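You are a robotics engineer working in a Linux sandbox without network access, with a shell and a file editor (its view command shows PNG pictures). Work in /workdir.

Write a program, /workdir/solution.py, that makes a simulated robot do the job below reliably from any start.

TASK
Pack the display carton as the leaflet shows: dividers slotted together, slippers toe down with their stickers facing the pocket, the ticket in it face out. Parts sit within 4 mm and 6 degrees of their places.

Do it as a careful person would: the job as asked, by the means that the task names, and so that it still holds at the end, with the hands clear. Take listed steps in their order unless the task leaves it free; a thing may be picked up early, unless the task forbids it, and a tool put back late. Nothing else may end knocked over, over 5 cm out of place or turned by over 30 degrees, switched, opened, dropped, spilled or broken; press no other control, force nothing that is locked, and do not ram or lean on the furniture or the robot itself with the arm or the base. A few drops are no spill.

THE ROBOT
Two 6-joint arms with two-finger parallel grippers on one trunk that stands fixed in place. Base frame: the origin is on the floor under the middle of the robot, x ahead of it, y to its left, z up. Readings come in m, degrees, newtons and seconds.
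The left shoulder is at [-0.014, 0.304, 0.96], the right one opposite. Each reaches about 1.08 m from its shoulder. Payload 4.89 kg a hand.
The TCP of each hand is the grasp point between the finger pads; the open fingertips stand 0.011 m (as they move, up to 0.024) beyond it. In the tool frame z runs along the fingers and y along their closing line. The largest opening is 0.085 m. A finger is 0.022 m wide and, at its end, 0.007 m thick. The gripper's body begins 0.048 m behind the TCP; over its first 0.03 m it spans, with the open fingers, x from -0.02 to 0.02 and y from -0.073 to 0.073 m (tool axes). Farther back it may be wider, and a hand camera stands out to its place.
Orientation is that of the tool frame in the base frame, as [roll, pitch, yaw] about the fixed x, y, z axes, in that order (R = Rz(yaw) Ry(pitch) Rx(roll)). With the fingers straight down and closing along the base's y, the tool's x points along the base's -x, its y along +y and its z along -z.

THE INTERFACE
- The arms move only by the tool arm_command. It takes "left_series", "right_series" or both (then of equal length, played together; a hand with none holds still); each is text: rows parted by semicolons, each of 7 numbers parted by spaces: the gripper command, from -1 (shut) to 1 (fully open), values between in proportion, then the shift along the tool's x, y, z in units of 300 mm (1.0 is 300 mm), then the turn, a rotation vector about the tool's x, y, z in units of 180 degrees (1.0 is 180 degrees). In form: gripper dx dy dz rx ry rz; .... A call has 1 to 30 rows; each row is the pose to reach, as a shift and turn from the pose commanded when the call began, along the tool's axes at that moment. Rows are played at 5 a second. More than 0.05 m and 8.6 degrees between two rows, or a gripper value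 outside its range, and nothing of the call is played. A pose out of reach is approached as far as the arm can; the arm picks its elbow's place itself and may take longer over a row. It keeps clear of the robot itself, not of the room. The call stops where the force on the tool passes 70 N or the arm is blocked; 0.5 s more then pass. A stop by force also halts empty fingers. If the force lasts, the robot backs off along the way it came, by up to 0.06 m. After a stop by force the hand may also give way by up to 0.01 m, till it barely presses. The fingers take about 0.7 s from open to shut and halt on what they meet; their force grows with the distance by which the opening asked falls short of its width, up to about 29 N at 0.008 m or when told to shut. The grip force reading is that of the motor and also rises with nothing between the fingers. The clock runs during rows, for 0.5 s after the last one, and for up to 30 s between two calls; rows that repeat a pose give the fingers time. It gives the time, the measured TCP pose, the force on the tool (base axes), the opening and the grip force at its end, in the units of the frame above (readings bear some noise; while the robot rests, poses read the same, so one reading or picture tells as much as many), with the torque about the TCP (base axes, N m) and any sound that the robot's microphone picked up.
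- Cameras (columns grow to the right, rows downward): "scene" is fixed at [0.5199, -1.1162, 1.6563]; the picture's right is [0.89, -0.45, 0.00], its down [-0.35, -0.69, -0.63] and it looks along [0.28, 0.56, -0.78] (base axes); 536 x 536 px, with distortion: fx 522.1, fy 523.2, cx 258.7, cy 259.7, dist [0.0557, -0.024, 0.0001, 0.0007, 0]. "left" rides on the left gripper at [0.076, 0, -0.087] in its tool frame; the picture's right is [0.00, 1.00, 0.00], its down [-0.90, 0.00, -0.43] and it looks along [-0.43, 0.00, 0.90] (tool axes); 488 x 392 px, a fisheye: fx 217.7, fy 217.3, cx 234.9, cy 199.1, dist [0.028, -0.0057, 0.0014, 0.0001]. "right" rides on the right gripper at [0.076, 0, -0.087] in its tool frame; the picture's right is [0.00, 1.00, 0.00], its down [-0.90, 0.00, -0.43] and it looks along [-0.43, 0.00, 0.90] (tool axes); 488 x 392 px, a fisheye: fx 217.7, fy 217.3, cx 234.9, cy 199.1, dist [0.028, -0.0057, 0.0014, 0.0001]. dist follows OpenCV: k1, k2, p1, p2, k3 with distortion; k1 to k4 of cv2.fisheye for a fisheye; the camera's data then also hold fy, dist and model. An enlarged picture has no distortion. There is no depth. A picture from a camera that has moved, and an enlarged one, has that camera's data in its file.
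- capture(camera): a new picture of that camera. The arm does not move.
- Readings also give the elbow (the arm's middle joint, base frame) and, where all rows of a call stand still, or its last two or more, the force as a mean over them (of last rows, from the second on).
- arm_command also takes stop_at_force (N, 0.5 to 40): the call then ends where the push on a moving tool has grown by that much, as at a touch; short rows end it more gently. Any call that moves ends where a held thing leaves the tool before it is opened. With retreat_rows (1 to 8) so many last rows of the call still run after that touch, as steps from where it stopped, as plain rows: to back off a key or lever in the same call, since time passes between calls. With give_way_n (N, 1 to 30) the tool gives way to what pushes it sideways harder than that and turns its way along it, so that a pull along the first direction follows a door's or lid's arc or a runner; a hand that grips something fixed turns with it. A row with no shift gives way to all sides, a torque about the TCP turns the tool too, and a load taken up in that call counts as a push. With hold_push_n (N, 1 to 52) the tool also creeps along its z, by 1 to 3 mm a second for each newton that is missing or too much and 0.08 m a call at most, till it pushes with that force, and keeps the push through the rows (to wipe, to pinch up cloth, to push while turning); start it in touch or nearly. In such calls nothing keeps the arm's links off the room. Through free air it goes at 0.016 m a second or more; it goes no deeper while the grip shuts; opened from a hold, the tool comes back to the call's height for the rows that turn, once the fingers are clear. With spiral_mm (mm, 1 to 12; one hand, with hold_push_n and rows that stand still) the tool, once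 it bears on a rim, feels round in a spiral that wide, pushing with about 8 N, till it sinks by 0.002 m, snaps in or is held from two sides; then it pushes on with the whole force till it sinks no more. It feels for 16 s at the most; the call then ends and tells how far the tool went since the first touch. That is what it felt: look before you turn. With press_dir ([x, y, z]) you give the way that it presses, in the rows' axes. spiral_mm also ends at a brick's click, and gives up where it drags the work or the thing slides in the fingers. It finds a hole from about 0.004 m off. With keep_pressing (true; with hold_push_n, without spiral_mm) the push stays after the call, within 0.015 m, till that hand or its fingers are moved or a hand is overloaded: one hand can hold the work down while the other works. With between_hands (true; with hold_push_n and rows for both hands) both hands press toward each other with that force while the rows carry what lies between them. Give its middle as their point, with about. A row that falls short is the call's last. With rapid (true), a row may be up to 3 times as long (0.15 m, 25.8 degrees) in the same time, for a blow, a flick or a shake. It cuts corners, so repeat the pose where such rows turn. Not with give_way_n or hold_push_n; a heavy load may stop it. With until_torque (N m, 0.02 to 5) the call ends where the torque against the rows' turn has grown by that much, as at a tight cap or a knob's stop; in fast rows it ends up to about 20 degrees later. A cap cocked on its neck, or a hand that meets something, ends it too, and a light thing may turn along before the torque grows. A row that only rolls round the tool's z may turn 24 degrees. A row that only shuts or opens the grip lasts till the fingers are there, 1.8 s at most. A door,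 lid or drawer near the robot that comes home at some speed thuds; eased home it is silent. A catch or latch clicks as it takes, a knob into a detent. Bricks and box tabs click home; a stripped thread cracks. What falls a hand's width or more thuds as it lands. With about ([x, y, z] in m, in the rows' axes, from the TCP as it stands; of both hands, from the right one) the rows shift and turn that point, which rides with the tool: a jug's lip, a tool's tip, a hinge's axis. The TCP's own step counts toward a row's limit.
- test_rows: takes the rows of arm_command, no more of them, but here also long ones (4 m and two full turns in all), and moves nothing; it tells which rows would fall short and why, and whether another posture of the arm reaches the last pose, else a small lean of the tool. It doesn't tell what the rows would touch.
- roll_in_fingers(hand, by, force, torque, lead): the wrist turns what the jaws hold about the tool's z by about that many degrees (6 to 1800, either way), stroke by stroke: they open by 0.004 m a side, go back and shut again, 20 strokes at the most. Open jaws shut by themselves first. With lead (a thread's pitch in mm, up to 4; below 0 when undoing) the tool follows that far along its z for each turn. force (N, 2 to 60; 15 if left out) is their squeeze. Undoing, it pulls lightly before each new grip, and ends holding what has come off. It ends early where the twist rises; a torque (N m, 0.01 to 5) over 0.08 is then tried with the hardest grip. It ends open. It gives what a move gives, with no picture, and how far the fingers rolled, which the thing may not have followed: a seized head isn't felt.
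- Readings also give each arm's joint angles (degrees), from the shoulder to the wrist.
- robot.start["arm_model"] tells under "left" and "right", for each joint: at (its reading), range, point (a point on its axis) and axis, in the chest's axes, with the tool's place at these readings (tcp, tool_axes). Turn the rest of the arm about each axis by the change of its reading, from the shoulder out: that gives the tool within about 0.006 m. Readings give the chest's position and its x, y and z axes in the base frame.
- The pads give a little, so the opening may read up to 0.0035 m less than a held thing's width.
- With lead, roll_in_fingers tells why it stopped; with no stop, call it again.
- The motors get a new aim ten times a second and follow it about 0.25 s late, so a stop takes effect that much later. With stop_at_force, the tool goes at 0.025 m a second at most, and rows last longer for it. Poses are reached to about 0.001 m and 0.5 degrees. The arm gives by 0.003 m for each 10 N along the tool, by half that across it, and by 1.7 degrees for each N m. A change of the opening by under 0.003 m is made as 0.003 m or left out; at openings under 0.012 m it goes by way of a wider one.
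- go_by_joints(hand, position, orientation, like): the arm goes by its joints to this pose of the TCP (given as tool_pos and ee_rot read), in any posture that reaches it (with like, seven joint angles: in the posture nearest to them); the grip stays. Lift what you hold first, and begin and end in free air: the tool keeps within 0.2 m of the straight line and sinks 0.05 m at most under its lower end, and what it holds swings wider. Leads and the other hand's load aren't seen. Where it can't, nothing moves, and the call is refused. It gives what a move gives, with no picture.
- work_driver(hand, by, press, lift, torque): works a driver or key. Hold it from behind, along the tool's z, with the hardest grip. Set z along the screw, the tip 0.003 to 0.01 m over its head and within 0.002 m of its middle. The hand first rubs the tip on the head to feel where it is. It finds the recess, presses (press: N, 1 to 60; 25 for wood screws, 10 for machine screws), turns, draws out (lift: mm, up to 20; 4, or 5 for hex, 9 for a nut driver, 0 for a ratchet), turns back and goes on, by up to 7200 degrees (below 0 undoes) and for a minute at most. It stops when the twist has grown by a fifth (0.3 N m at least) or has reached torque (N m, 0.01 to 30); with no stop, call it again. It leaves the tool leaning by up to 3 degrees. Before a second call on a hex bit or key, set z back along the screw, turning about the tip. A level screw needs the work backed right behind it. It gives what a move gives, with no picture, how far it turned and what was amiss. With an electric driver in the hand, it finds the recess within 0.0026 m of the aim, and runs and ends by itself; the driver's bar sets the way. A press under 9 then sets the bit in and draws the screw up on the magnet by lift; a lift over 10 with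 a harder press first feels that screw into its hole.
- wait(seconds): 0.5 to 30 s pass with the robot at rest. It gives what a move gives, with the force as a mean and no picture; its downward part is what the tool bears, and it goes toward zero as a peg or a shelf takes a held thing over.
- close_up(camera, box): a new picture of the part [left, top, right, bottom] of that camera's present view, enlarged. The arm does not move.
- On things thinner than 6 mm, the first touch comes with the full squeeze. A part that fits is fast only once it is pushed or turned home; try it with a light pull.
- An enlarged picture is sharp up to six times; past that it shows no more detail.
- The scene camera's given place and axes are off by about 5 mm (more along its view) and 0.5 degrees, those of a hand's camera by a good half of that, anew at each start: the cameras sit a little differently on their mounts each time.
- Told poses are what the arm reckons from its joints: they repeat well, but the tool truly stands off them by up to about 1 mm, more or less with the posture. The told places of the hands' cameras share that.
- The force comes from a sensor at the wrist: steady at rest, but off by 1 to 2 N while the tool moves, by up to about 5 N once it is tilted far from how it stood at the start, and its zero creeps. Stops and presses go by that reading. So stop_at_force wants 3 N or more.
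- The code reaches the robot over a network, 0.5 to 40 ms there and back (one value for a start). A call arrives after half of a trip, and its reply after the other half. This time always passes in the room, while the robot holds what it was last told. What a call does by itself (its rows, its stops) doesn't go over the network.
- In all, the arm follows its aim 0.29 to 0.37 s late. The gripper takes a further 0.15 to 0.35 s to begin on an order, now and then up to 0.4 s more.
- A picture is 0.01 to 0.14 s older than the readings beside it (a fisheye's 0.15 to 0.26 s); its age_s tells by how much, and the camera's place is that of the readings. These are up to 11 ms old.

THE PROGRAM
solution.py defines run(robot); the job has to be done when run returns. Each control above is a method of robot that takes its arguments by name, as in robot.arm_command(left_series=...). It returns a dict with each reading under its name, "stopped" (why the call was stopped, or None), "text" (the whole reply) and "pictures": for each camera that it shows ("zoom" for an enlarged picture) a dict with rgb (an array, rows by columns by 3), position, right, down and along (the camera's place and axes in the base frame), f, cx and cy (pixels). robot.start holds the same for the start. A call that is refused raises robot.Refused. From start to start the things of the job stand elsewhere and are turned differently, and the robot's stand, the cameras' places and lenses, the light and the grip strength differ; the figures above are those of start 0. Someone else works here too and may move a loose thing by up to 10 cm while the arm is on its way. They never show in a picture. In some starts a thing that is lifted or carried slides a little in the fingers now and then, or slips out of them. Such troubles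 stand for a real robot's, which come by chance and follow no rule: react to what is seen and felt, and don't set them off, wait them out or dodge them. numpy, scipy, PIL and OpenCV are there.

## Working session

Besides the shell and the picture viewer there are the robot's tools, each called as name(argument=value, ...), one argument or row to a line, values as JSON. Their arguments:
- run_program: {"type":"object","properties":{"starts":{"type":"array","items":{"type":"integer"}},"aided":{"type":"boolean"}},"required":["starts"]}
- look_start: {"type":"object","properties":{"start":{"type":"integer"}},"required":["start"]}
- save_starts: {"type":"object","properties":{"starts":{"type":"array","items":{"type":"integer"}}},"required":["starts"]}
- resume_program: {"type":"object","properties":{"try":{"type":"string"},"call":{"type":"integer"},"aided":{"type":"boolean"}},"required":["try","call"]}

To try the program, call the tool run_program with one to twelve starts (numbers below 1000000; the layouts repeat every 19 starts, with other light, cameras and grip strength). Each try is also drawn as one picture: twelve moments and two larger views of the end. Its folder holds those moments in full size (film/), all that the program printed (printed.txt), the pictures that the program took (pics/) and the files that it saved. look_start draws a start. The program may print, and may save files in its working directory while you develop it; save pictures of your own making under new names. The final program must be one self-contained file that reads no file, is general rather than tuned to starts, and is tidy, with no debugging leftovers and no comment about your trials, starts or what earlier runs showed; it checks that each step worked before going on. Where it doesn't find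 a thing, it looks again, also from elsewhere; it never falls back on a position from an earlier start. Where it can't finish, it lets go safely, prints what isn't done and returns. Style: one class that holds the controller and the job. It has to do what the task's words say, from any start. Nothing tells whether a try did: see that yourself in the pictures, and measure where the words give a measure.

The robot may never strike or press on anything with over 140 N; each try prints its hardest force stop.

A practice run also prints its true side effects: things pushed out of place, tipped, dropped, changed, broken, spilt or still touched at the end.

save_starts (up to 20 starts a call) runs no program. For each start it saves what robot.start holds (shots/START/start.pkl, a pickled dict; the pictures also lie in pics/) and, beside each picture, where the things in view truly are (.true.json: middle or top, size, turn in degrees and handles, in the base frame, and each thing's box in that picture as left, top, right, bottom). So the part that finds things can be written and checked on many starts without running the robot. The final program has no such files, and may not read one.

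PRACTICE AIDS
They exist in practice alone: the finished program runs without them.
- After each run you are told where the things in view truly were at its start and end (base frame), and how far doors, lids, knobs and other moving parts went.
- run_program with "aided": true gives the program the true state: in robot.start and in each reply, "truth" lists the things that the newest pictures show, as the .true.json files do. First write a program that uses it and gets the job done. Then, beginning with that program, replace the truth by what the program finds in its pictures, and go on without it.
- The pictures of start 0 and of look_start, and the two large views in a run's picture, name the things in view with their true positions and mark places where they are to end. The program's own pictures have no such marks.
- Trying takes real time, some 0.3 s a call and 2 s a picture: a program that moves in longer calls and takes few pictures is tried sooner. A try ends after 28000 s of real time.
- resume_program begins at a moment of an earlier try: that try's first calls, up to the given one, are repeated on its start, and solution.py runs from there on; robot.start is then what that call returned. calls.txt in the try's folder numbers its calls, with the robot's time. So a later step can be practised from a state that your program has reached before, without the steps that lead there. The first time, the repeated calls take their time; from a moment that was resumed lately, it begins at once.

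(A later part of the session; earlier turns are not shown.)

```bash
cd /workdir; cat src/p0_head.py src/p1_geo.py src/p2_things.py
```

```text
import functools
import itertools

import cv2
import numpy as np
from scipy import ndimage
from scipy.spatial.transform import Rotation


# ---------------------------------------------------------------- geometry

def unit(v):
    v = np.asarray(v, float)
    return v / (np.linalg.norm(v, axis=-1, keepdims=True) + 1e-12)


def turn(axes, degrees):
    return Rotation.from_euler(axes, degrees, degrees=True).as_matrix()


def from_vector(v):
    return cv2.Rodrigues(np.array(v, float))[0]


def to_vector(R):
    return Rotation.from_matrix(R).as_rotvec()


def pose(p=(0, 0, 0), R=np.eye(3)):
    T = np.eye(4)
    T[:3, :3], T[:3, 3] = R, p
    return T


def frame(p, axes):
    """The pose at p whose axes come nearest to the three given ones."""
    u, _, vt = np.linalg.svd(np.transpose(axes))
    return pose(p, u @ vt)


def inverse(T):
    return pose(-T[:3, :3].T @ T[:3, 3], T[:3, :3].T)


def apply(T, points):
    return np.asarray(points, float) @ T[:3, :3].T + T[:3, 3]


def raised(T, height):
    return pose((0, 0, height)) @ T


def backed(tool, distance):
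    return tool @ pose((0, 0, -distance))


def nudge(x):
    """The pose for a shift (m) and a rotation vector (degrees)."""
    return pose(x[:3], from_vector(np.radians(x[3:6])))


def pivot(point, axis, degrees):
    R = from_vector(np.radians(degrees) * np.asarray(axis))
    return pose(point - R @ point, R)


def blend(A, B, share):
    swing = from_vector(share * to_vector(A[:3, :3].T @ B[:3, :3]))
    return pose(A[:3, 3] + share * (B[:3, 3] - A[:3, 3]), A[:3, :3] @ swing)


def apart(A, B):
    """Distance (m) and angle (degrees) between two poses."""
    cosine = (np.sum(A[:3, :3] * B[:3, :3]) - 1) / 2
    return np.array([np.linalg.norm(A[:3, 3] - B[:3, 3]), np.degrees(np.arccos(np.clip(cosine, -1, 1)))])


def near(A, B, distance, degrees):
    return bool(np.all(apart(A, B) < (distance, degrees)))


def heading(v):
    return np.degrees(np.arctan2(v[1], v[0]))


def angle_about(axis, a, b):
    """The turn about the axis that takes direction a to direction b."""
    return np.degrees(np.arctan2(np.linalg.det([axis, a, b]), a @ b - (a @ axis) * (b @ axis)))


def corners(low, high):
    return np.array(list(itertools.product(*zip(low, high))), float)


def ramp(x, zero, one):
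    return np.clip((x - zero) / (one - zero), 0, 1)


# ---------------------------------------------------------------- the things
# Carton, rack, leaflet: origin on the bench, x to the right and y to the back of someone facing them.
# Cards: origin in the middle, x along, z up, print toward -y.
# Slippers: origin in the middle, y to the toe, z from the sole to the strap.

BENCH = 0.74
CARTON = np.array([0.1435, 0.0635, 0.085])
CARTON_FLOOR, CELL_PITCH = 0.004, 0.069
POCKET = np.array([(-0.0555, -0.0715, 0.017), (0.0555, -0.0635, 0.044)])
RACK = np.array([0.150, 0.063, 0.008])
RACK_SLOTS, RACK_SEAT, RAILS = (0.045, 0.0, -0.045), 0.077, np.array([0.14, 0.0105, 0.024])
LEAFLET_HALF_WIDTH, LEAFLET_LENGTH, LEAFLET_LEAN = 0.21, 0.297, 28
CARDS = {"long": np.array([0.1395, 0.0015, 0.038]), "short": np.array([0.0595, 0.0015, 0.038]),
         "ticket": np.array([0.05, 0.0015, 0.041])}
SLIPPER = np.array([0.031, 0.0755, 0.026])
WIDEST = np.array([0, 0.036, 0])
STICKER, STICKER_RADIUS = np.array([0, -0.0508, -0.0115]), 0.0128
SLIPPER_COLOURS = ("yellow", "pink", "blue", "green")
# Sections of a left slipper in mm: y, left and right edge, and for the strap its height.
SOLE = [(-73.9, -2.7, 2.1), (-71.9, -8.8, 8.8), (-67.8, -15.1, 15.2), (-59.8, -20.8, 20.7), (-50.2, -22.2, 22.5),
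        (-19.9, -23.6, 21.9), (0, -26.3, 24.6), (20, -27.9, 30.5), (35, -28.9, 31.7), (43, -27.6, 30.9),
        (52, -22.1, 29.6), (61, -13.9, 26.5), (68.1, -4.4, 22.6), (72.3, 3.6, 16.3), (73.5, 7.9, 11.7)]
STRAP = [(-0.7, -27.5, 27.5, 51.9), (36.7, -30.7, 31.9, 42.8), (48.8, -25.1, 31.4, 39.1)]
# Holds on a slipper, the surest first: y, z, the axis along which the fingers close, and how wide they open.
HOLDS = [(0.022, -0.002, 0, 0.085), (0.024, 0.013, 1, 0.085), (-0.045, -0.012, 0, 0.08), (0.022, -0.003, 2, 0.085),
         (-0.055, -0.016, 2, 0.04)]
TOE_DOWN = np.array([(-1.0, 0, 0), (0, 0, -1), (0, -1, 0)])
LITTLE_TOE = {"left": 1, "right": -1}  # its side in the carton
WALL_GAP = 0.0023

# The parts in the leaflet's order, each with its place in the carton.
PLACES = {("long", "divider"): pose((0, 0, CARTON_FLOOR + CARDS["long"][2]))}
PLACES.update({("short", f"divider {k + 2}"): pose((k * CELL_PITCH, 0, CARTON_FLOOR + CARDS["short"][2]), turn("z", 90))
               for k in (-1, 0, 1)})
PLACES.update({(foot, SLIPPER_COLOURS[k]): pose(((k - 1.5) * CELL_PITCH, row, CARTON_FLOOR + SLIPPER[1]), TOE_DOWN)
               for foot, row, order in (("left", 0.029, (3, 2, 1, 0)), ("right", -0.029, (0, 1, 2, 3)))
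               for k in order})
PLACES["ticket", "card"] = pose((0, -0.0667, 0.02 + CARDS["ticket"][2]))
SLIPPERS = [part for part in PLACES if part[0] not in CARDS]
DIVIDERS = [part for part in PLACES if part[0] in ("long", "short")]


def leaning(part, degrees):
    """A slipper in its cell, touching the wall at its little toe and leaning away from it."""
    side = LITTLE_TOE[part[0]]
    return pose((side * WALL_GAP, 0, 0)) @ PLACES[part] @ pivot(WIDEST, (0, 0, side), degrees)


def rim(polygon, spacing=0.005):
    """Samples round a flat face (anticlockwise): point, direction, outward direction, face normal."""
    polygon = np.asarray(polygon, float)
    sides = np.roll(polygon, -1, 0) - polygon
    facing, rows = unit(np.cross(polygon, sides).sum(0)), []
    for start, side in zip(polygon, sides):
        count = max(2, round(np.linalg.norm(side) / spacing))
        rows += [(start + side * (k + 0.5) / count, unit(side), np.cross(unit(side), facing), facing)
                 for k in range(count)]
    return np.array(rows)


def level_rectangle(x, y, z):
    return [(-x, -y, z), (x, -y, z), (x, y, z), (-x, y, z)]


def sticker_ring(share=1.0):
    angles = np.linspace(0, 2 * np.pi, 16, endpoint=False)
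    return STICKER + share * STICKER_RADIUS * np.c_[np.cos(angles), np.sin(angles), 0 * angles]


# A model is a list of parts: the outline of convex "solids" or the "rims" of faces, with the "colour"
# on the inner side of these edges (None for any) and how true to shape they are (m).

def carton_model(rough=False):
    """The rough model has no pocket, and suits a camera whose place is not yet known well."""
    inner = rim(level_rectangle(*(CARTON - (0.003, 0.003, 0))), 0.008)
    inner[:, 2] *= -1
    body, tolerance = corners(CARTON * (-1, -1, 0), CARTON), 0.001 if rough else 0.0002
    return [{"solids": [body] if rough else [body, corners(*POCKET)], "colour": "card", "tolerance": tolerance},
            {"rims": inner, "colour": "vivid", "tolerance": tolerance}]


def rack_model():
    return [{"solids": [corners(RACK * (-1, -1, 0), RACK)], "colour": "card", "tolerance": 0.0005}]


def leaflet_model():
    sheet = corners((-LEAFLET_HALF_WIDTH, 0, 0), (LEAFLET_HALF_WIDTH, 0.002, LEAFLET_LENGTH))
    return [{"solids": [sheet @ turn("x", LEAFLET_LEAN)], "colour": "white", "tolerance": 0.002}]


def card_model(kind, colour=None):
    half = CARDS[kind]
    cuts = [(0, 0, 0)] if kind == "ticket" else [(0.003, 0, 0), (0, 0, 0.005)]
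    outline = {"solids": [np.vstack([corners(cut - half, half - cut) for cut in cuts])],
               "colour": colour, "tolerance": 0.0003}
    slots = {"rims": np.array([((k * CELL_PITCH + side * 0.0048, y, half[2]), (0, 1, 0), (-side, 0, 0), (0, 0, 1))
                               for k in (-1, 0, 1) for side in (-1, 1) for y in np.linspace(-0.001, 0.001, 6)]),
             "colour": "light", "tolerance": 0.0002}
    return [outline, slots] if kind == "long" else [outline]


def card_top_model(kind):
    return [{"rims": rim(level_rectangle(*(CARDS[kind] - (0 if kind == "ticket" else 0.002, 0, 0))), 0.008),
             "colour": "light", "tolerance": 0.0004}]


def card_points(kind):
    """Points all over the faces of a card, and points on the edges of its slots or on its print."""
    x, y, z = CARDS[kind]
    face = (np.linspace(0.004 - x, x - 0.004, 14), (-y, y), np.linspace(0.004 - z, z - 0.004, 8))
    slots = [k * CELL_PITCH + side * 0.0018 for k in (0, -1, 1) for side in (-1, 1)]
    marks = {"long": (slots, (-y, y), np.linspace(0.002, 0.03, 12)),
             "short": (slots[:2], (-y, y), np.linspace(-0.002, -0.03, 12)),
             "ticket": (np.linspace(-0.04, 0.04, 40), [-y], np.linspace(0.012, 0.03, 8))}[kind]
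    return [np.array(list(itertools.product(*spans))) for spans in (face, marks)]


def rack_seats(kind, quarter=0, along=(RACK_SEAT, -RACK_SEAT, 0)):
    """A card's poses in the rack's slots, the middle one first, turned in its plane by so many quarters."""
    half, _, height = CARDS[kind][::-1] if quarter % 2 else CARDS[kind]
    return [pose((x, y, RACK[2] + height), turn("y", 90 * quarter))
            for y in sorted(RACK_SLOTS, key=abs) for x in along if abs(x) + half < RAILS[0]]


def slipper_model(foot, colour, squash=1.0):
    sole = [[(x, y, z) for x in (left, right) for z in (4, 16.3)] for y, left, right in SOLE]
    arc = np.linspace(0, np.pi, 13)
    strap = [np.c_[(left + right + (right - left) * np.cos(arc)) / 2, y + 0 * arc, 15 + (top - 15) * np.sin(arc)]
             for y, left, right, top in STRAP]
    stretch = np.array([squash if foot == "left" else -squash, 1, 1]) / 1000
    solids = [(np.vstack(piece) - (0.75, 0, 26)) * stretch for piece in (sole[:6], sole[5:7], sole[6:], strap)]
    sticker = sticker_ring(1.015) * (squash, 1, 1) - stretch * (0.75, 0, 0)
    return [{"solids": solids, "colour": colour, "tolerance": 0.0004},
            {"rims": rim(sticker), "colour": None, "tolerance": 0.0003}]


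def moved_model(T, model):
    """The same model, told in another frame."""
    return [{**part, "solids": [apply(T, solid) for solid in part["solids"]]} if "solids" in part else
            {**part, "rims": part["rims"] @ T[:3, :3].T + np.outer((1, 0, 0, 0), T[:3, 3])} for part in model]


def carton_boxes(T):
    low, high = CARTON * (-1, -1, 0), CARTON
    walls = [(low, (high[0], low[1] + 0.007, high[2])), (low, (low[0] + 0.007, *high[1:])),
             ((low[0], high[1] - 0.007, 0), high), ((high[0] - 0.007, *low[1:]), high)]
    return [(T, *box) for box in (*walls, POCKET)]


def rack_boxes(T):
    return [(T, RACK * (-1, -1, 0), RACK), *((T @ pose((0, y, 0)), RAILS * (-1, -1, 0), RAILS) for y in RACK_SLOTS)]


def body_boxes(part, T):
    """A part at its pose as boxes (pose, low, high)."""
    if part[0] in CARDS:
        return [(T, -CARDS[part[0]], CARDS[part[0]])]
    return [(T, np.array(low), np.array(high)) for low, high in (
        ((-0.015, -0.074, -0.026), (0.015, 0, -0.009)), ((-0.0225, -0.064, -0.026), (0.0225, 0.074, -0.009)),
        ((-0.031, 0, -0.026), (0.031, 0.055, 0.008)), ((-0.02, 0, 0), (0.02, 0.048, 0.026)))]


def body_balls(part):
    """A part as balls (x, y, z, radius) in its own frame."""
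    if part[0] in CARDS:
        x, _, z = CARDS[part[0]] - 0.003
        return np.array([(a, 0, b, 0.003) for a in np.linspace(-x, x, 9) for b in (-z, 0, z)])
    sole = [(x, y, -0.017, 0.009) for y, half in ((-0.066, 0), (-0.05, 0.014), (-0.02, 0.014), (0.04, 0.022),
                                                  (0.066, 0.01)) for x in (-half, half)]
    return np.array([*sole, (0, 0.012, 0, 0.026), (0, 0.036, -0.004, 0.022)])
```

```bash
cd /workdir; cat src/p3_vision.py
```

```text
# ---------------------------------------------------------------- pictures

HAND_CAMERA = frame((0.076, 0, -0.0865), [(0, 1, 0), (-0.9026, 0, -0.4305), (-0.4305, 0, 0.9026)])
BENCH_COLOUR = np.array([0.38, 0.45, 0.51])
# Hue, half the span of hue, least saturation.
COLOURS = {"card": (29, 14, 0.28), "orange": (26, 10, 0.68), "yellow": (57, 13, 0.2), "pink": (346, 21, 0.14),
           "blue": (206, 14, 0.33), "green": (106, 30, 0.2), "bench": (207, 35, 0.11), "red": (358, 14, 0.3)}


def told_pose(shot):
    return frame(shot["position"], [shot["right"], shot["down"], shot["along"]])


def box_around(lens, seen):
    """The box of a camera's whole view whose enlargement is the square round points (camera frame)."""
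    flat = np.clip(seen[:, :2] / np.maximum(seen[:, 2:], 0.02), -1.25, 1.25)
    middle, half = (flat.min(0) + flat.max(0)) / 2, max(np.ptp(flat, axis=0).max() / 2, 0.085)
    square = corners(middle - half, middle + half)
    if lens.get("model") == "fisheye":
        radius = np.linalg.norm(square, axis=1, keepdims=True) + 1e-9
        square *= np.arctan(radius) * (1 + lens["dist"][0] * np.arctan(radius) ** 2) / radius
    pixels = np.clip(square * lens["f"] + (lens["cx"], lens["cy"]), 0, lens["rgb"].shape[1::-1])
    return [int(v) for v in np.sort(pixels, axis=0)[1:3].ravel()]


def viewpoint(target, axes, distance):
    """The tool pose with these axes from which the hand camera sees a target clear of the fingers."""
    return pose(target, axes) @ pose(-apply(HAND_CAMERA, distance * unit((0, -0.28, 1))))


def white_balance(rgb):
    """The gains that give the bench, which fills much of this picture, its proper colour."""
    cool = rgb[..., 2] / (rgb[..., 0] + 0.05)
    gains = BENCH_COLOUR / np.median(rgb[cool >= np.percentile(cool, 75)], axis=0)
    return (gains / gains.mean()).astype(np.float32)


def unclipped(picture, hue):
    """The picture with its overexposed channels raised a little, as they would be on a thing of this hue."""
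    typical = cv2.cvtColor(np.float32([[(hue, 0.35, 1)]]), cv2.COLOR_HSV2RGB)
    rgb = picture["rgb"]
    wanted = np.max(rgb / np.maximum(typical, 0.87), axis=2, keepdims=True) * typical
    return rgb + picture["overexposed"] * np.maximum(wanted - rgb, 0)


def project(picture, points):
    seen = apply(inverse(picture["pose"]), points)
    return seen[..., :2] / np.maximum(seen[..., 2:], 1e-3) * picture["f"] + picture["centre"]


def sample(image, pixels):
    grid = np.clip(np.asarray(pixels, np.float32), -9, 9999)
    if grid.ndim == 2:
        return sample(image, grid[None])[0]
    return cv2.remap(image, grid, None, cv2.INTER_LINEAR, borderMode=cv2.BORDER_REPLICATE)


def colour_map(picture, colour):
    """For each pixel, how well (0 to 1) it fits a named colour; "light", "busy" and "vivid" are open scales."""
    if colour not in picture["maps"]:
        rgb = unclipped(picture, COLOURS[colour][0]) if colour in COLOURS else picture["rgb"]
        smooth = cv2.GaussianBlur(rgb, (0, 0), 0.7)
        hue, saturation, value = cv2.split(cv2.cvtColor(smooth, cv2.COLOR_RGB2HSV))
        if colour == "light":
            result = 2.5 * np.log(smooth.mean(2) + 0.03)
        elif colour == "busy":
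            result = np.hypot(*np.gradient(cv2.GaussianBlur(colour_map(picture, "light"), (0, 0), 0.8)))
        elif colour == "vivid":
            result = 1.5 * np.log(np.maximum(smooth[..., 0] - smooth[..., 1], 0) + 0.05)
        elif colour == "white":
            result = ramp(saturation - picture["overexposed"].max(2) / 10, 0.26, 0.18)
            result *= ramp(value / np.percentile(value, 98), 0.72, 0.85)
        elif colour == "pale":
            result = (saturation < 0.37) & (smooth[..., 0] > 0.92 * value) & (value > np.percentile(value, 98) / 2)
        else:
            middle, span, least = COLOURS[colour]
            result = (ramp(np.abs((hue - middle + 180) % 360 - 180), span + 3, span - 3)
                      * ramp(saturation, least - 0.05, least + 0.05) * ramp(value, 0.1, 0.18))
        picture["maps"][colour] = result.astype(np.float32)
    return picture["maps"][colour]


def in_view(picture, pixels):
    return np.all((pixels > 3) & (pixels < np.array(picture["rgb"].shape[1::-1]) - 4), axis=-1)


def shown(picture, points, screens=()):
    """Which points are in the picture, and not behind a hand or one of the boxes."""
    clear = in_view(picture, project(picture, points))
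    for T, low, high in [*picture["hands"], *screens]:
        eye = (picture["pose"][:3, 3] - T[:3, 3]) @ T[:3, :3]
        way = (points - T[:3, 3]) @ T[:3, :3] - eye + 1e-12
        a, b = (low - eye) / way, (high - eye) / way
        enter, leave = np.minimum(a, b).max(-1), np.maximum(a, b).min(-1)
        clear &= (enter > leave) | (enter < 0) | ((1 - enter) * np.linalg.norm(way, axis=-1) < 0.003)
    return clear


def colour_share(picture, colour, points):
    """How well the points that the picture shows fit a colour, on average."""
    seen = shown(picture, points)
    return np.sum(seen * sample(colour_map(picture, colour), project(picture, points))) / max(seen.sum(), 1)


def best_colour(pictures, colours, points):
    """How well each point fits one of the colours, in the picture where it does so best."""
    return np.max([in_view(p, project(p, points)) * sample(colour_map(p, colour), project(p, points))
                   for p in pictures for colour in colours], axis=0)


def depth_inside(hull, pixels):
    """How far the pixels lie inside a convex polygon; below 0 is outside."""
    along = unit(np.roll(hull, -1, 0) - hull)
    outward = np.c_[along[:, 1], -along[:, 0]]
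    return np.min(np.sum(outward * hull, 1) - pixels @ outward.T, axis=1)


def silhouette(solids, T, picture, count):
    """Points (thing's frame) and outward picture normals on the outline of convex solids."""
    flats = [project(picture, apply(T, solid)) for solid in solids]
    orders = [cv2.convexHull(flat.astype(np.float32), returnPoints=False).ravel() for flat in flats]
    hulls = [flat[order] for flat, order in zip(flats, orders)]
    rings = [solid[order] for solid, order in zip(solids, orders)]
    marks = [np.r_[0, np.cumsum(np.linalg.norm(np.roll(ring, -1, 0) - ring, axis=1))] for ring in rings]
    spacing = max(ends[-1] for ends in marks) / count
    points, normals = [], []
    for ring, hull, ends in zip(rings, hulls, marks):
        where = np.interp(np.arange(spacing / 2, ends[-1], spacing), ends, np.arange(len(ends)))
        side, share = where.astype(int), (where % 1)[:, None]
        spots = ring[side] + share * (np.roll(ring, -1, 0) - ring)[side]
        outward = unit((np.roll(hull, -1, 0) - hull)[side, ::-1] * (1, -1))
        beside = project(picture, apply(T, spots)) + outward
        free = np.all([depth_inside(other, beside) < 0 for other in hulls], axis=0)
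        points.append(spots[free])
        normals.append(outward[free])
    return np.vstack(points), np.vstack(normals)


def face_edges(rims, T, picture):
    """Points (thing's frame) and outward picture normals on the rims of the faces in view."""
    points, along, outward, facing = rims.transpose(1, 0, 2)
    pixels = project(picture, apply(T, points))
    normals = unit(project(picture, apply(T, points + 1e-4 * along)) - pixels)[:, ::-1] * (1, -1)
    normals *= np.sign(np.sum(normals * (project(picture, apply(T, points + 1e-4 * outward)) - pixels), 1))[:, None]
    faced = np.sum(unit(apply(inverse(T), picture["pose"][:3, 3]) - points) * facing, 1) > 0.15
    return points[faced], normals[faced]


def edge_candidates(part, T, picture, reach, screens):
    """Looks across each visible edge of a model's part, up to reach (m), for edges in the picture.

    Gives the edge's points and normals, and a table with a row for each point: the size of a pixel,
    the noise (pixels), the places of five edges along the normal, and their strengths."""
    if "rims" in part:
        points, normals = face_edges(part["rims"], T, picture)
    else:
        points, normals = silhouette(part["solids"], T, picture, 130 / len(part["solids"]) ** 0.5)
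    visible = shown(picture, apply(T, points), screens)
    points, normals = points[visible], normals[visible]
    if not len(points):
        return points, normals, np.zeros((0, 12))
    pixels = project(picture, apply(T, points))
    grain = apply(inverse(picture["pose"]) @ T, points)[:, 2] / picture["f"]
    limit = np.clip(reach / grain, 3, 70)[:, None]
    steps = np.arange(-int(limit.max()) - 4, int(limit.max()) + 5)
    lines = pixels[:, None] + steps[None, :, None] * normals[:, None]
    colours = sum(sample(picture["rgb"], lines + normals[:, None, ::-1] * (k, -k)) for k in (-1.2, 0, 1.2)) / 3
    slope = np.linalg.norm(ndimage.gaussian_filter1d(colours, 0.8, axis=1, order=1), axis=2)
    strength = np.sqrt(ramp(slope, 0.012, 0.1)) * (slope >= ndimage.maximum_filter1d(slope, 3, axis=1))
    strength *= in_view(picture, lines) & (np.abs(steps) <= limit)
    if part["colour"]:
        member = sample(colour_map(picture, part["colour"]), lines)
        strength *= ramp(ndimage.correlate1d(member, [0.3, 0.4, 0.3, 0, -0.3, -0.4, -0.3], axis=1), 0.08, 0.4)
    rows, best = np.arange(len(points))[:, None], np.argsort(-strength[:, 1:-1], axis=1)[:, :5] + 1
    before, at, after = (slope[rows, best + k] for k in (-1, 0, 1))
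    offsets = steps[best] + np.clip((after - before) / (2 * np.abs(2 * at - before - after) + 1e-9), -0.5, 0.5)
    return points, normals, np.c_[grain, np.hypot(0.5, part["tolerance"] / grain),
                                  offsets + np.sum(pixels * normals, 1)[:, None], strength[rows, best]]


def vote(slopes, offsets, strengths, widths):
    """A random search for the change x that brings most edges (x @ slopes) onto edges found."""
    chance, best = np.random.default_rng(0), np.zeros((1, len(slopes)))
    for scatter, width in zip((1.0, 0.5, 0.25, 0.12, 0.06), widths):
        tries = np.vstack([best, chance.choice(best, 400) + scatter * chance.normal(size=(400, len(slopes)))])
        moves = (tries @ slopes / width).astype(np.float32)
        hits = np.max([strength / (1 + (moves - offset) ** 2) for offset, strength
                       in zip(np.float32(offsets.T / width), np.float32(strengths.T))], axis=0)
        best = tries[np.argsort(0.4 * np.sum(tries ** 2, 1) - hits.sum(1))[:15]]
    return best[0]


def fit(model, T, pictures, spread, reach, screens=(), about=(0, 0, 0),
        camera="scene", play=(0.0007, 0.0007, 0, 0, 0, 0)):
    """Refines a thing's pose, and the place of one camera, on the edges in the pictures.

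    spread and play tell how far (m, degrees; own axes) thing and camera may be off; a seventh spread
    lets the thing's width vary by that share. The thing turns about the given point of its own.
    Gives the pose, the share of the visible edges that were found where they belong, and the
    camera's correction."""
    scales = np.diag(np.r_[play, spread, 0])
    scales = scales[scales.any(1)]

    def unpack(x):
        values = x @ scales
        correction = nudge(values[:6])
        thing = T @ pose(about) @ nudge(values[6:12]) @ inverse(pose(about)) @ np.diag([1 + values[12], 1, 1, 1])
        views = [{**p, "pose": p["pose"] @ correction} if p["camera"] == camera else p for p in pictures]
        return thing, list(itertools.product(views, model)), correction

    def places(x, edges):
        thing, views, _ = unpack(x)
        return np.concatenate([np.sum(normals * project(picture, apply(thing, points)), 1)
                               for (picture, _), (points, normals, _) in zip(views, edges)])

    x = np.zeros(len(scales))
    for stage, radius in enumerate((reach, min(reach, 0.004), 0.002)):
        thing, views, _ = unpack(x)
        edges = [edge_candidates(part, thing, p, radius + part["tolerance"], screens) for p, part in views]
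        table = np.vstack([found for _, _, found in edges])
        if len(table) < 8:
            return T, 0.0, np.eye(4)
        (grain, noise), strengths, at = table[:, :2].T, table[:, 7:], places(x, edges)
        offsets = table[:, 2:7] - at[:, None]
        slopes = np.array([places(x + 1e-3 * step, edges) - at for step in np.eye(len(x))]) / 1e-3
        change = np.zeros(len(x))
        if stage == 0:
            change = vote(slopes, offsets, strengths, np.geomspace(np.maximum(0.2 * reach / grain, noise), noise, 5))
        for softness in (3, 2, 2, 2):
            misses = (offsets - (change @ slopes)[:, None]) / noise[:, None]
            weights = ramp(strengths, 0.1, 0.5) / (1 + (misses / softness) ** 2) ** 2
            miss, pull = misses[np.arange(len(misses)), weights.argmax(1)], 0.3 * weights.max(1) * slopes / noise
            change += np.linalg.solve(pull @ (slopes / noise).T + np.eye(len(x)), pull @ miss - x - change)
        x += change
    agreed = np.any((strengths > 0.2) & (np.abs(misses) < 2.2), axis=1)
    thing, _, correction = unpack(x)
    return frame(thing[:3, 3], thing[:3, :3].T), agreed.sum() / max(len(agreed), 20), correction


def best_first(fits):
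    return sorted(fits, key=lambda result: -result[1])


def first_good(fits, good=0.8):
    """The first fit that leaves no doubt, or else the best one."""
    doubtful = []
    for result in fits:
        if result[1] > good:
            return result
        doubtful.append(result)
    return best_first(doubtful)[0]


def search(part, rest, pictures, low, high, yaws=range(0, 360, 12), step=0.005):
    """Poses, likeliest first, in which a thing's colour fills its outline and ends there.

    It lies in its resting pose, turned about the vertical, between low and high (x, y)."""
    middle = apply(rest, np.vstack(part["solids"]).mean(0))
    spots = np.dstack(np.meshgrid(np.arange(low[0], high[0], step), np.arange(low[1], high[1], step), middle[2]))
    pixels = [project(picture, spots) for picture in pictures]
    coloured = [in_view(p, at) * sample(cv2.blur(colour_map(p, part["colour"]), (21, 21)), at)
                for p, at in zip(pictures, pixels)]
    spots = spots[np.max(coloured, axis=0) > 0.5]
    tiles, found = (spots[:, :2] // 0.12) @ (100, 1), []
    for tile, yaw in itertools.product(np.unique(tiles), yaws):
        group, turned = spots[tiles == tile], pose(R=turn("z", yaw)) @ rest
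        T = pose((group.mean(0) - apply(turned, np.vstack(part["solids"]).mean(0))) * (1, 1, 0)) @ turned
        shifts, contrast, count = group - group.mean(0), 0, 0
        for picture in pictures:
            if in_view(picture, project(picture, group)).any():
                points, normals = silhouette(part["solids"], T, picture, 50 / len(part["solids"]) ** 0.5)
                at = project(picture, apply(T, points) + shifts[:, None])
                across = normals * 1.2 * step * picture["f"] / apply(inverse(picture["pose"]), group[0])[2]
                inner, outer = (sample(colour_map(picture, part["colour"]), at + k * across) for k in (-1, 1))
                contrast += np.sum((inner - outer) * in_view(picture, at), 1)
                count += in_view(picture, at).sum(1)
        scores = contrast / (count + 10)
        found.append((scores.max(), pose(shifts[scores.argmax()]) @ T))
    kept = []
    for score, T in sorted(found, key=lambda item: -item[0]):
        rivals = [other for other in kept if near(T, other, 0.05, 181)]
        if score > 0.25 and len(rivals) < 4 and not any(near(T, other, 0.012, 13) for other in rivals):
            kept.append(T)
    return kept[:14]


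def coloured_body(pictures, colour, low, high, step, known):
    """The largest clump of points that have a colour in all pictures that show them past the known boxes."""
    grid = np.stack(np.meshgrid(*(np.arange(a, b, step) for a, b in zip(low, high)), indexing="ij"), -1)
    points = grid.reshape(len(grid), -1, 3)
    seen = np.array([shown(picture, points, known) for picture in pictures])
    fits = np.array([sample(colour_map(picture, colour), project(picture, points)) > 0.5 for picture in pictures])
    solid = np.all(fits | ~seen, axis=0) & (seen.sum(0) >= len(pictures) // 2)
    clumps, count = ndimage.label(ndimage.binary_opening(solid.reshape(grid.shape[:3]), np.ones((2, 2, 2))))
    return grid[clumps == np.bincount(clumps.ravel())[1:].argmax() + 1] if count else None


def poses_along(points):
    """Poses in the middle of a clump of points, with y either way along it and rolled all round."""
    axes = np.linalg.eigh(np.cov(points.T))[1]
    lying = pose(points.mean(0), np.c_[axes[:, 1], axes[:, 2], np.cross(axes[:, 1], axes[:, 2])])
    return [lying @ pose(R=turn("yz", (roll, flip))) for flip in (0, 180) for roll in range(0, 360, 30)]


def colours_at(pictures, points, screens=()):
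    """The colours of the points in all the pictures that show them."""
    return np.vstack([sample(p["rgb"], project(p, points))[shown(p, points, screens)] for p in pictures])


def read_sticker(T, pictures, screens=()):
    """Which foot a slipper is for, by its red or dark blue sticker; None where neither is seen."""
    red, green, blue = colours_at(pictures, apply(T, sticker_ring(0.8)), screens).T
    if np.sum(red > 1.75 * np.maximum(green, blue)) > 0.3 * len(red):
        return "left"
    return "right" if np.sum(blue > 1.33 * np.maximum(red, green)) > 0.3 * len(red) else None


def blank_card(picture, kind, busy=0.08):
    """Where a picture has the colour of such a card, and no lines."""
    coloured = colour_map(picture, "pale" if kind == "ticket" else "card") - colour_map(picture, "orange")
    return np.float32((coloured > 0.5) & (ndimage.maximum_filter(colour_map(picture, "busy"), 3) < busy))


def card_guesses(kind, picture):
    """Poses in which a card's face would be one of the large blank patches of a picture."""
    face, found = np.array(level_rectangle(*CARDS[kind][::2], 0)), []
    for busy in (0.035, 0.08, np.inf):
        blank = ndimage.binary_fill_holes(blank_card(picture, kind, busy))
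        patches, _ = ndimage.label(ndimage.binary_opening(blank, iterations=3))
        for patch in np.flatnonzero(np.bincount(patches.ravel()) > 600)[1:]:
            hull = cv2.convexHull(np.argwhere(ndimage.binary_dilation(patches == patch, iterations=2).T))
            quad = (cv2.approxPolyN(hull, 4).reshape(4, 2) - picture["centre"]) / picture["f"]
            for first in (0, 1):
                _, turns, shifts, errors = cv2.solvePnPGeneric(face, np.roll(quad, first, 0), np.eye(3), None,
                                                               flags=cv2.SOLVEPNP_IPPE)
                found += [picture["pose"] @ pose(shift.ravel(), from_vector(vector) @ turn("x", 90))
                          for vector, shift, error in zip(turns, shifts, errors) if error * shift[2] < 0.008]
    return [T for T in found if -0.03 < T[2, 3] - BENCH < 0.18]


def on_card(images, points, kind, T, pictures, screens):
    """The values of images, one for each picture, at those points of a card at T that are seen well inside a face."""
    values = []
    for image, picture in zip(images, pictures):
        side = np.sign(apply(inverse(T), picture["pose"][:3, 3])[1])
        face = apply(T, corners(CARDS[kind] * (-1, side, -1), CARDS[kind] * (1, side, 1)))
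        hull, pixels = cv2.convexHull(np.float32(project(picture, face)))[:, 0], project(picture, apply(T, points))
        seen = (points[:, 1] * side > 0) & shown(picture, apply(T, points), screens) & (depth_inside(hull, pixels) > 6)
        values.append(sample(image, pixels)[seen])
    return np.concatenate(values)


def face_shown(kind, T, pictures, screens):
    """How far (0 to 1) the pictures show blank card where one at T would be."""
    blank = on_card([blank_card(p, kind) for p in pictures], card_points(kind)[0], kind, T, pictures, screens)
    return min(blank.sum() / max(len(blank) * (0.35 if kind == "ticket" else 0.65), 20), 1)


def right_way_round(kind, T, pictures, screens):
    """Of the four poses in which a card has the same outline, the one that its slots or its print speak for."""
    marks = card_points(kind)[1]
    images = [colour_map(p, "red") if kind == "ticket" else 1 - blank_card(p, kind) for p in pictures]

    def evidence(T):
        on, *beside = (on_card(images, marks + (x, 0, 0), kind, T, pictures, screens) for x in (0, -0.015, 0.015))
        usual = 0 if kind == "ticket" else np.mean(np.concatenate([[0], *beside]))
        return np.sum(on - usual - 0.06)

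    return max((T @ np.diag([x, x * z, z, 1]) for z in (1, -1) for x in (1, -1)), key=evidence)
```

```bash
cd /workdir; cat src/p4_arm.py
```

```text
# ---------------------------------------------------------------- arms and obstacles

DOWN = np.diag([-1.0, 1.0, -1.0])
MOVING_JOINTS = [0, 1, 3, 4, 5, 6]


def read_arm(start, side):
    told, chest = start["arm_model"][side], frame(start["chest position"], start["chest axes"])
    at, limits, points, axes = (np.array(told[key], float)[MOVING_JOINTS]
                                for key in ("at", "range", "point", "axis"))
    points[5] = points[4] + ((points[5] - points[4]) @ axes[4]) * axes[4]
    return {"at": at, "limits": limits, "points": apply(chest, points), "axes": unit(axes) @ chest[:3, :3].T,
            "tool": chest @ frame(told["tcp"], told["tool_axes"])}


def forward(arm, joints):
    """The tool's pose and the places of the joints."""
    moved, places = np.eye(4), []
    for point, axis, change in zip(arm["points"], arm["axes"], joints - arm["at"]):
        places.append(apply(moved, point))
        moved = moved @ pivot(point, axis, change)
    return moved @ arm["tool"], np.array(places)


def joints_for(arm, tool, spare=1.0):
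    """The elbow-up joint angles for a tool pose; None where too little is to spare to the limits."""
    (base, shoulder, elbow, _, wrist, knuckle), axes = arm["points"], arm["axes"]
    across, motion = axes[1], tool @ inverse(arm["tool"])
    offset = np.cross(unit((wrist - knuckle) * (1, 1, 0)), base - knuckle)[2]
    before, after = (heading(v) - np.degrees(np.arcsin(np.clip(offset / np.hypot(*v[:2]), -1, 1)))
                     for v in (knuckle - base, apply(motion, knuckle) - base))
    pan = (after - before) * axes[0][2]
    motion = pivot(base, axes[0], -pan) @ motion
    ahead = motion[:3, :3] @ axes[5]
    pitch = angle_about(across, axes[5], ahead)
    pitched = pivot(wrist, across, pitch)[:3, :3]
    upper, lower, span = (v - (v @ across) * across for v in (
        elbow - shoulder, wrist - elbow, apply(motion, knuckle) + pitched @ (wrist - knuckle) - shoulder))
    cosine = (span @ span - upper @ upper - lower @ lower) / (2 * np.sqrt((upper @ upper) * (lower @ lower)))
    if abs(cosine) > 1.002 - 0.022 * spare:
        return None
    bent = angle_about(across, upper, lower)
    bend = np.sign(bent) * np.degrees(np.arccos(np.clip(cosine, -1, 1))) - bent
    lift = angle_about(across, upper + pivot(elbow, across, bend)[:3, :3] @ lower, span)
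    nod = angle_about(axes[4], axes[5], pitched.T @ ahead)
    rest = pivot(knuckle, axes[4], -nod)[:3, :3] @ pitched.T @ motion[:3, :3]
    joints = arm["at"] + [pan, lift, bend * (axes[2] @ across), (pitch - lift - bend) * (axes[3] @ across),
                          nod, angle_about(axes[5], axes[4], rest @ axes[4])]
    low, high = arm["limits"].T
    joints = (joints - low + 4) % 360 + low - 4
    within = np.all((joints > low - 1 + 3 * spare) & (joints < high + 1 - 3 * spare))
    return joints if within and abs(ahead @ across) < 1 - 0.05 * spare else None


def fingertip(opening):
    """How far the fingertips stand beyond the TCP."""
    return np.interp(opening, (0, 0.03, 0.06, 0.085), (0.024, 0.023, 0.0185, 0.011))


def hand_balls(opening):
    """The gripper, its camera and the wrist as balls (x, y, z, radius) in the tool frame."""
    half, tip = opening / 2, fingertip(opening)
    finger = [(x, half + 0.004, tip - z, 0.004) for x in (-0.007, 0.007) for z in (0.004, 0.014)]
    finger += [(0, half + 0.008, tip - 0.028, 0.011), (0, half + 0.012, tip - 0.05, 0.016),
               (0, 0.03 + half / 2, -0.055, 0.021), (0, 0.045, -0.08, 0.021)]
    body = [(0, 0, -0.09, 0.036), (0, 0, -0.13, 0.043), (0, 0, -0.18, 0.045), (0, 0, -0.245, 0.062),
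            (0.085, 0, -0.102, 0.024), (0.055, 0, -0.11, 0.014), (-0.048, 0, -0.13, 0.024)]
    return np.vstack([finger, np.array(finger) * (1, -1, 1, 1), body])


def hand_boxes(tool, opening):
    """The gripper as boxes, for telling what it hides from a camera."""
    half, tip = opening / 2, fingertip(opening)
    spans = [((-0.04, -0.042, -0.32), (0.04, 0.042, -0.052)), ((-0.07, -0.07, -0.32), (0.07, 0.07, -0.19)),
             ((-0.07, -0.02, -0.15), (0.105, 0.02, -0.092))]
    for side in (1, -1):
        spans += [((-0.013, side * (half - 0.001), -0.02), (0.013, side * (half + 0.017), tip + 0.002)),
                  ((-0.021, side * (half / 2), -0.1), (0.021, side * 0.076, tip - 0.036))]
    return [(tool, *np.sort(span, axis=0)) for span in spans]


def moved_balls(T, balls):
    return np.c_[apply(T, balls[:, :3]), balls[:, 3]]


def link_balls(places):
    """The forearm and the first wrist joints as balls."""
    return np.c_[np.vstack([np.linspace(places[2], places[3], 6), places[4]]), np.full(7, 0.062)]


def clearance(balls, boxes):
    """The least gap between the boxes (pose, low, high) and a set of balls, or each of several sets."""
    least = np.ones(balls.shape[:-2])
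    for T, low, high in boxes:
        local = (balls[..., :3] - T[:3, 3]) @ T[:3, :3]
        beyond = np.maximum(low - local, local - high)
        gaps = np.linalg.norm(np.maximum(beyond, 0), axis=-1) + np.minimum(beyond.max(-1), 0)
        least = np.minimum(least, np.min(gaps - balls[..., 3], axis=-1))
    return least


def grown(boxes, margin):
    return [(T, np.subtract(low, margin), np.add(high, margin)) for T, low, high in boxes]


def joint_rows(arm, a, b):
    """Tool poses and joint places, a row apart, from joint angles a to b."""
    count = 2
    while True:
        shares = np.linspace(0, 1, count + 1)
        states = [forward(arm, a + (b - a) * share) for share in shares]
        longest = max(np.max(apart(p[0], q[0]) / (0.042, 8.0)) for p, q in zip(states, states[1:]))
        if longest < 1:
            ends = [forward(arm, a + (b - a) * share) for share in (0.3 / count, 1 - 0.3 / count)]
            return [ends[0], *states[1:-1], ends[1], states[-1]]
        count = int(count * longest) + 1


def pointing(spin, lean=0.0, toward=0.0):
    """The tool's axes, fingers down, turned about the vertical and leaning toward a heading."""
    return turn("zyz", (spin - toward, -lean, toward)) @ DOWN


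def heel_grasp(slant):
    """The tool in a slipper's frame, gripping the sides of the heel and slanted toward the toe."""
    lowest = 0.003 + 0.011 * np.sin(np.radians(slant)) - SLIPPER[2]
    return backed(pose((0, -0.035, lowest), pointing(-90, slant, 90)), fingertip(0.03))


def heel_width(grasp):
    """How wide a slipper is between the fingertips of a heel grasp."""
    return 0.0545 + 0.22 * apply(grasp, (0, 0, fingertip(0.03)))[1]


def any_grasps(T):
    """Tool poses (in its own frame) and openings that grip a slipper at T from above, the surest first."""
    found, up = [], T[2, :3]
    ways = [(0, 0), *itertools.product((12, 24, 36, 48, 58, 66), range(0, 360, 15))]
    for (rank, (y, z, axis, opening)), (lean, toward) in itertools.product(enumerate(HOLDS), ways):
        along = pointing(0, lean, toward)[:, 2] @ T[:3, :3]
        square, level = unit(np.eye(3)[axis] - along[axis] * along), unit(np.cross(along, up))
        lines = [square, level] if lean and abs(square @ level) < 0.99 else [square]
        for across, short in itertools.product(lines, (0.003, 0.009, 0.015)):
            askew, slope = 1 - across[axis] ** 2, abs(across @ up - across[axis] * up[axis])
            if askew < (0.52 if rank == 2 else 0.18) and slope < (0.13 if rank == 2 else 0.42):
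                doubt = 0.4 * min(rank, 2) + 7 * askew + along[2] + 30 * short
                found += [(doubt, backed(pose((0, y, z), np.c_[np.cross(side, along), side, along]), short), opening)
                          for side in (across, -across)]
    return [item[1:] for item in sorted(found, key=lambda item: item[0])]


@functools.cache
def card_pinches(kind):
    """Pinches on the edges of a card, the surest first, and the hand's balls for each (card's frame).

    A pinch is the tool's pose, the opening, and the card's pose in the hand afterwards: the pads may
    come tilted against the card, which turns in between them as it is lifted."""
    found = []
    for quarter, at, slant, tilt, depth, spin in itertools.product(
            range(4), np.linspace(-1, 1, 7), (0, 20, -20, 45, -45), (0, 15, -15, 30, -30, 42, -42),
            (0.024, 0.018, 0.013), (0, 180)):
        half, _, height = CARDS[kind][::-1] if quarter % 2 else CARDS[kind]
        edge = pose((at * (half - 0.011), 0, height), pointing(spin, slant))
        if abs(apply(edge, (0, 0, depth))[0]) < half - 0.009 and abs(slant) + abs(tilt) < 65:
            flat = pose(R=turn("y", 90 * quarter)) @ backed(edge, fingertip(0) - depth)
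            overlap = depth + 0.011 * abs(np.tan(np.radians(slant)))
            grasp = flat @ pivot(np.array([0, 0, fingertip(0) - overlap / 2]), (1, 0, 0), tilt)
            doubt = abs(tilt) / 20 - 150 * depth + abs(slant) / 100 + 4 * abs(inverse(flat)[0, 3])
            found.append((doubt, grasp, 0.012 + overlap * abs(np.sin(np.radians(tilt))), inverse(flat)))
    found.sort(key=lambda item: item[0])
    return [item[1:] for item in found], np.array([moved_balls(G, hand_balls(opening)) for _, G, opening, _ in found])


def squared_up(T):
    """A part's pose in the hand once the pads have turned its nearest axis onto their closing line."""
    axis = T[:3, np.abs(T[1, :3]).argmax()]
    swing = unit(np.cross(axis * np.sign(axis[1]), (0, 1, 0))) * np.arccos(min(abs(axis[1]), 1))
    return pose(R=from_vector(swing)) @ T


def centred(T):
    """The same, and midway between the pads."""
    T = squared_up(T)
    return pose((0, -T[1, 3], 0)) @ T


def let_go_pose(part, grasp):
    """A slipper's pose over a spot on the bench, as upright and as low as this grasp allows."""
    excess = max(np.arccos(np.clip(-grasp[2, 2], -1, 1)) - np.radians(62), 0)
    tilt = pose(R=from_vector(excess * unit(np.cross(grasp[:3, 2], (0, 0, -1)))))
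    balls = np.vstack([moved_balls(tilt, body_balls(part)), moved_balls(tilt @ grasp, hand_balls(WIDE))])
    return raised(tilt, np.max(balls[:, 3] - balls[:, 2]))
```

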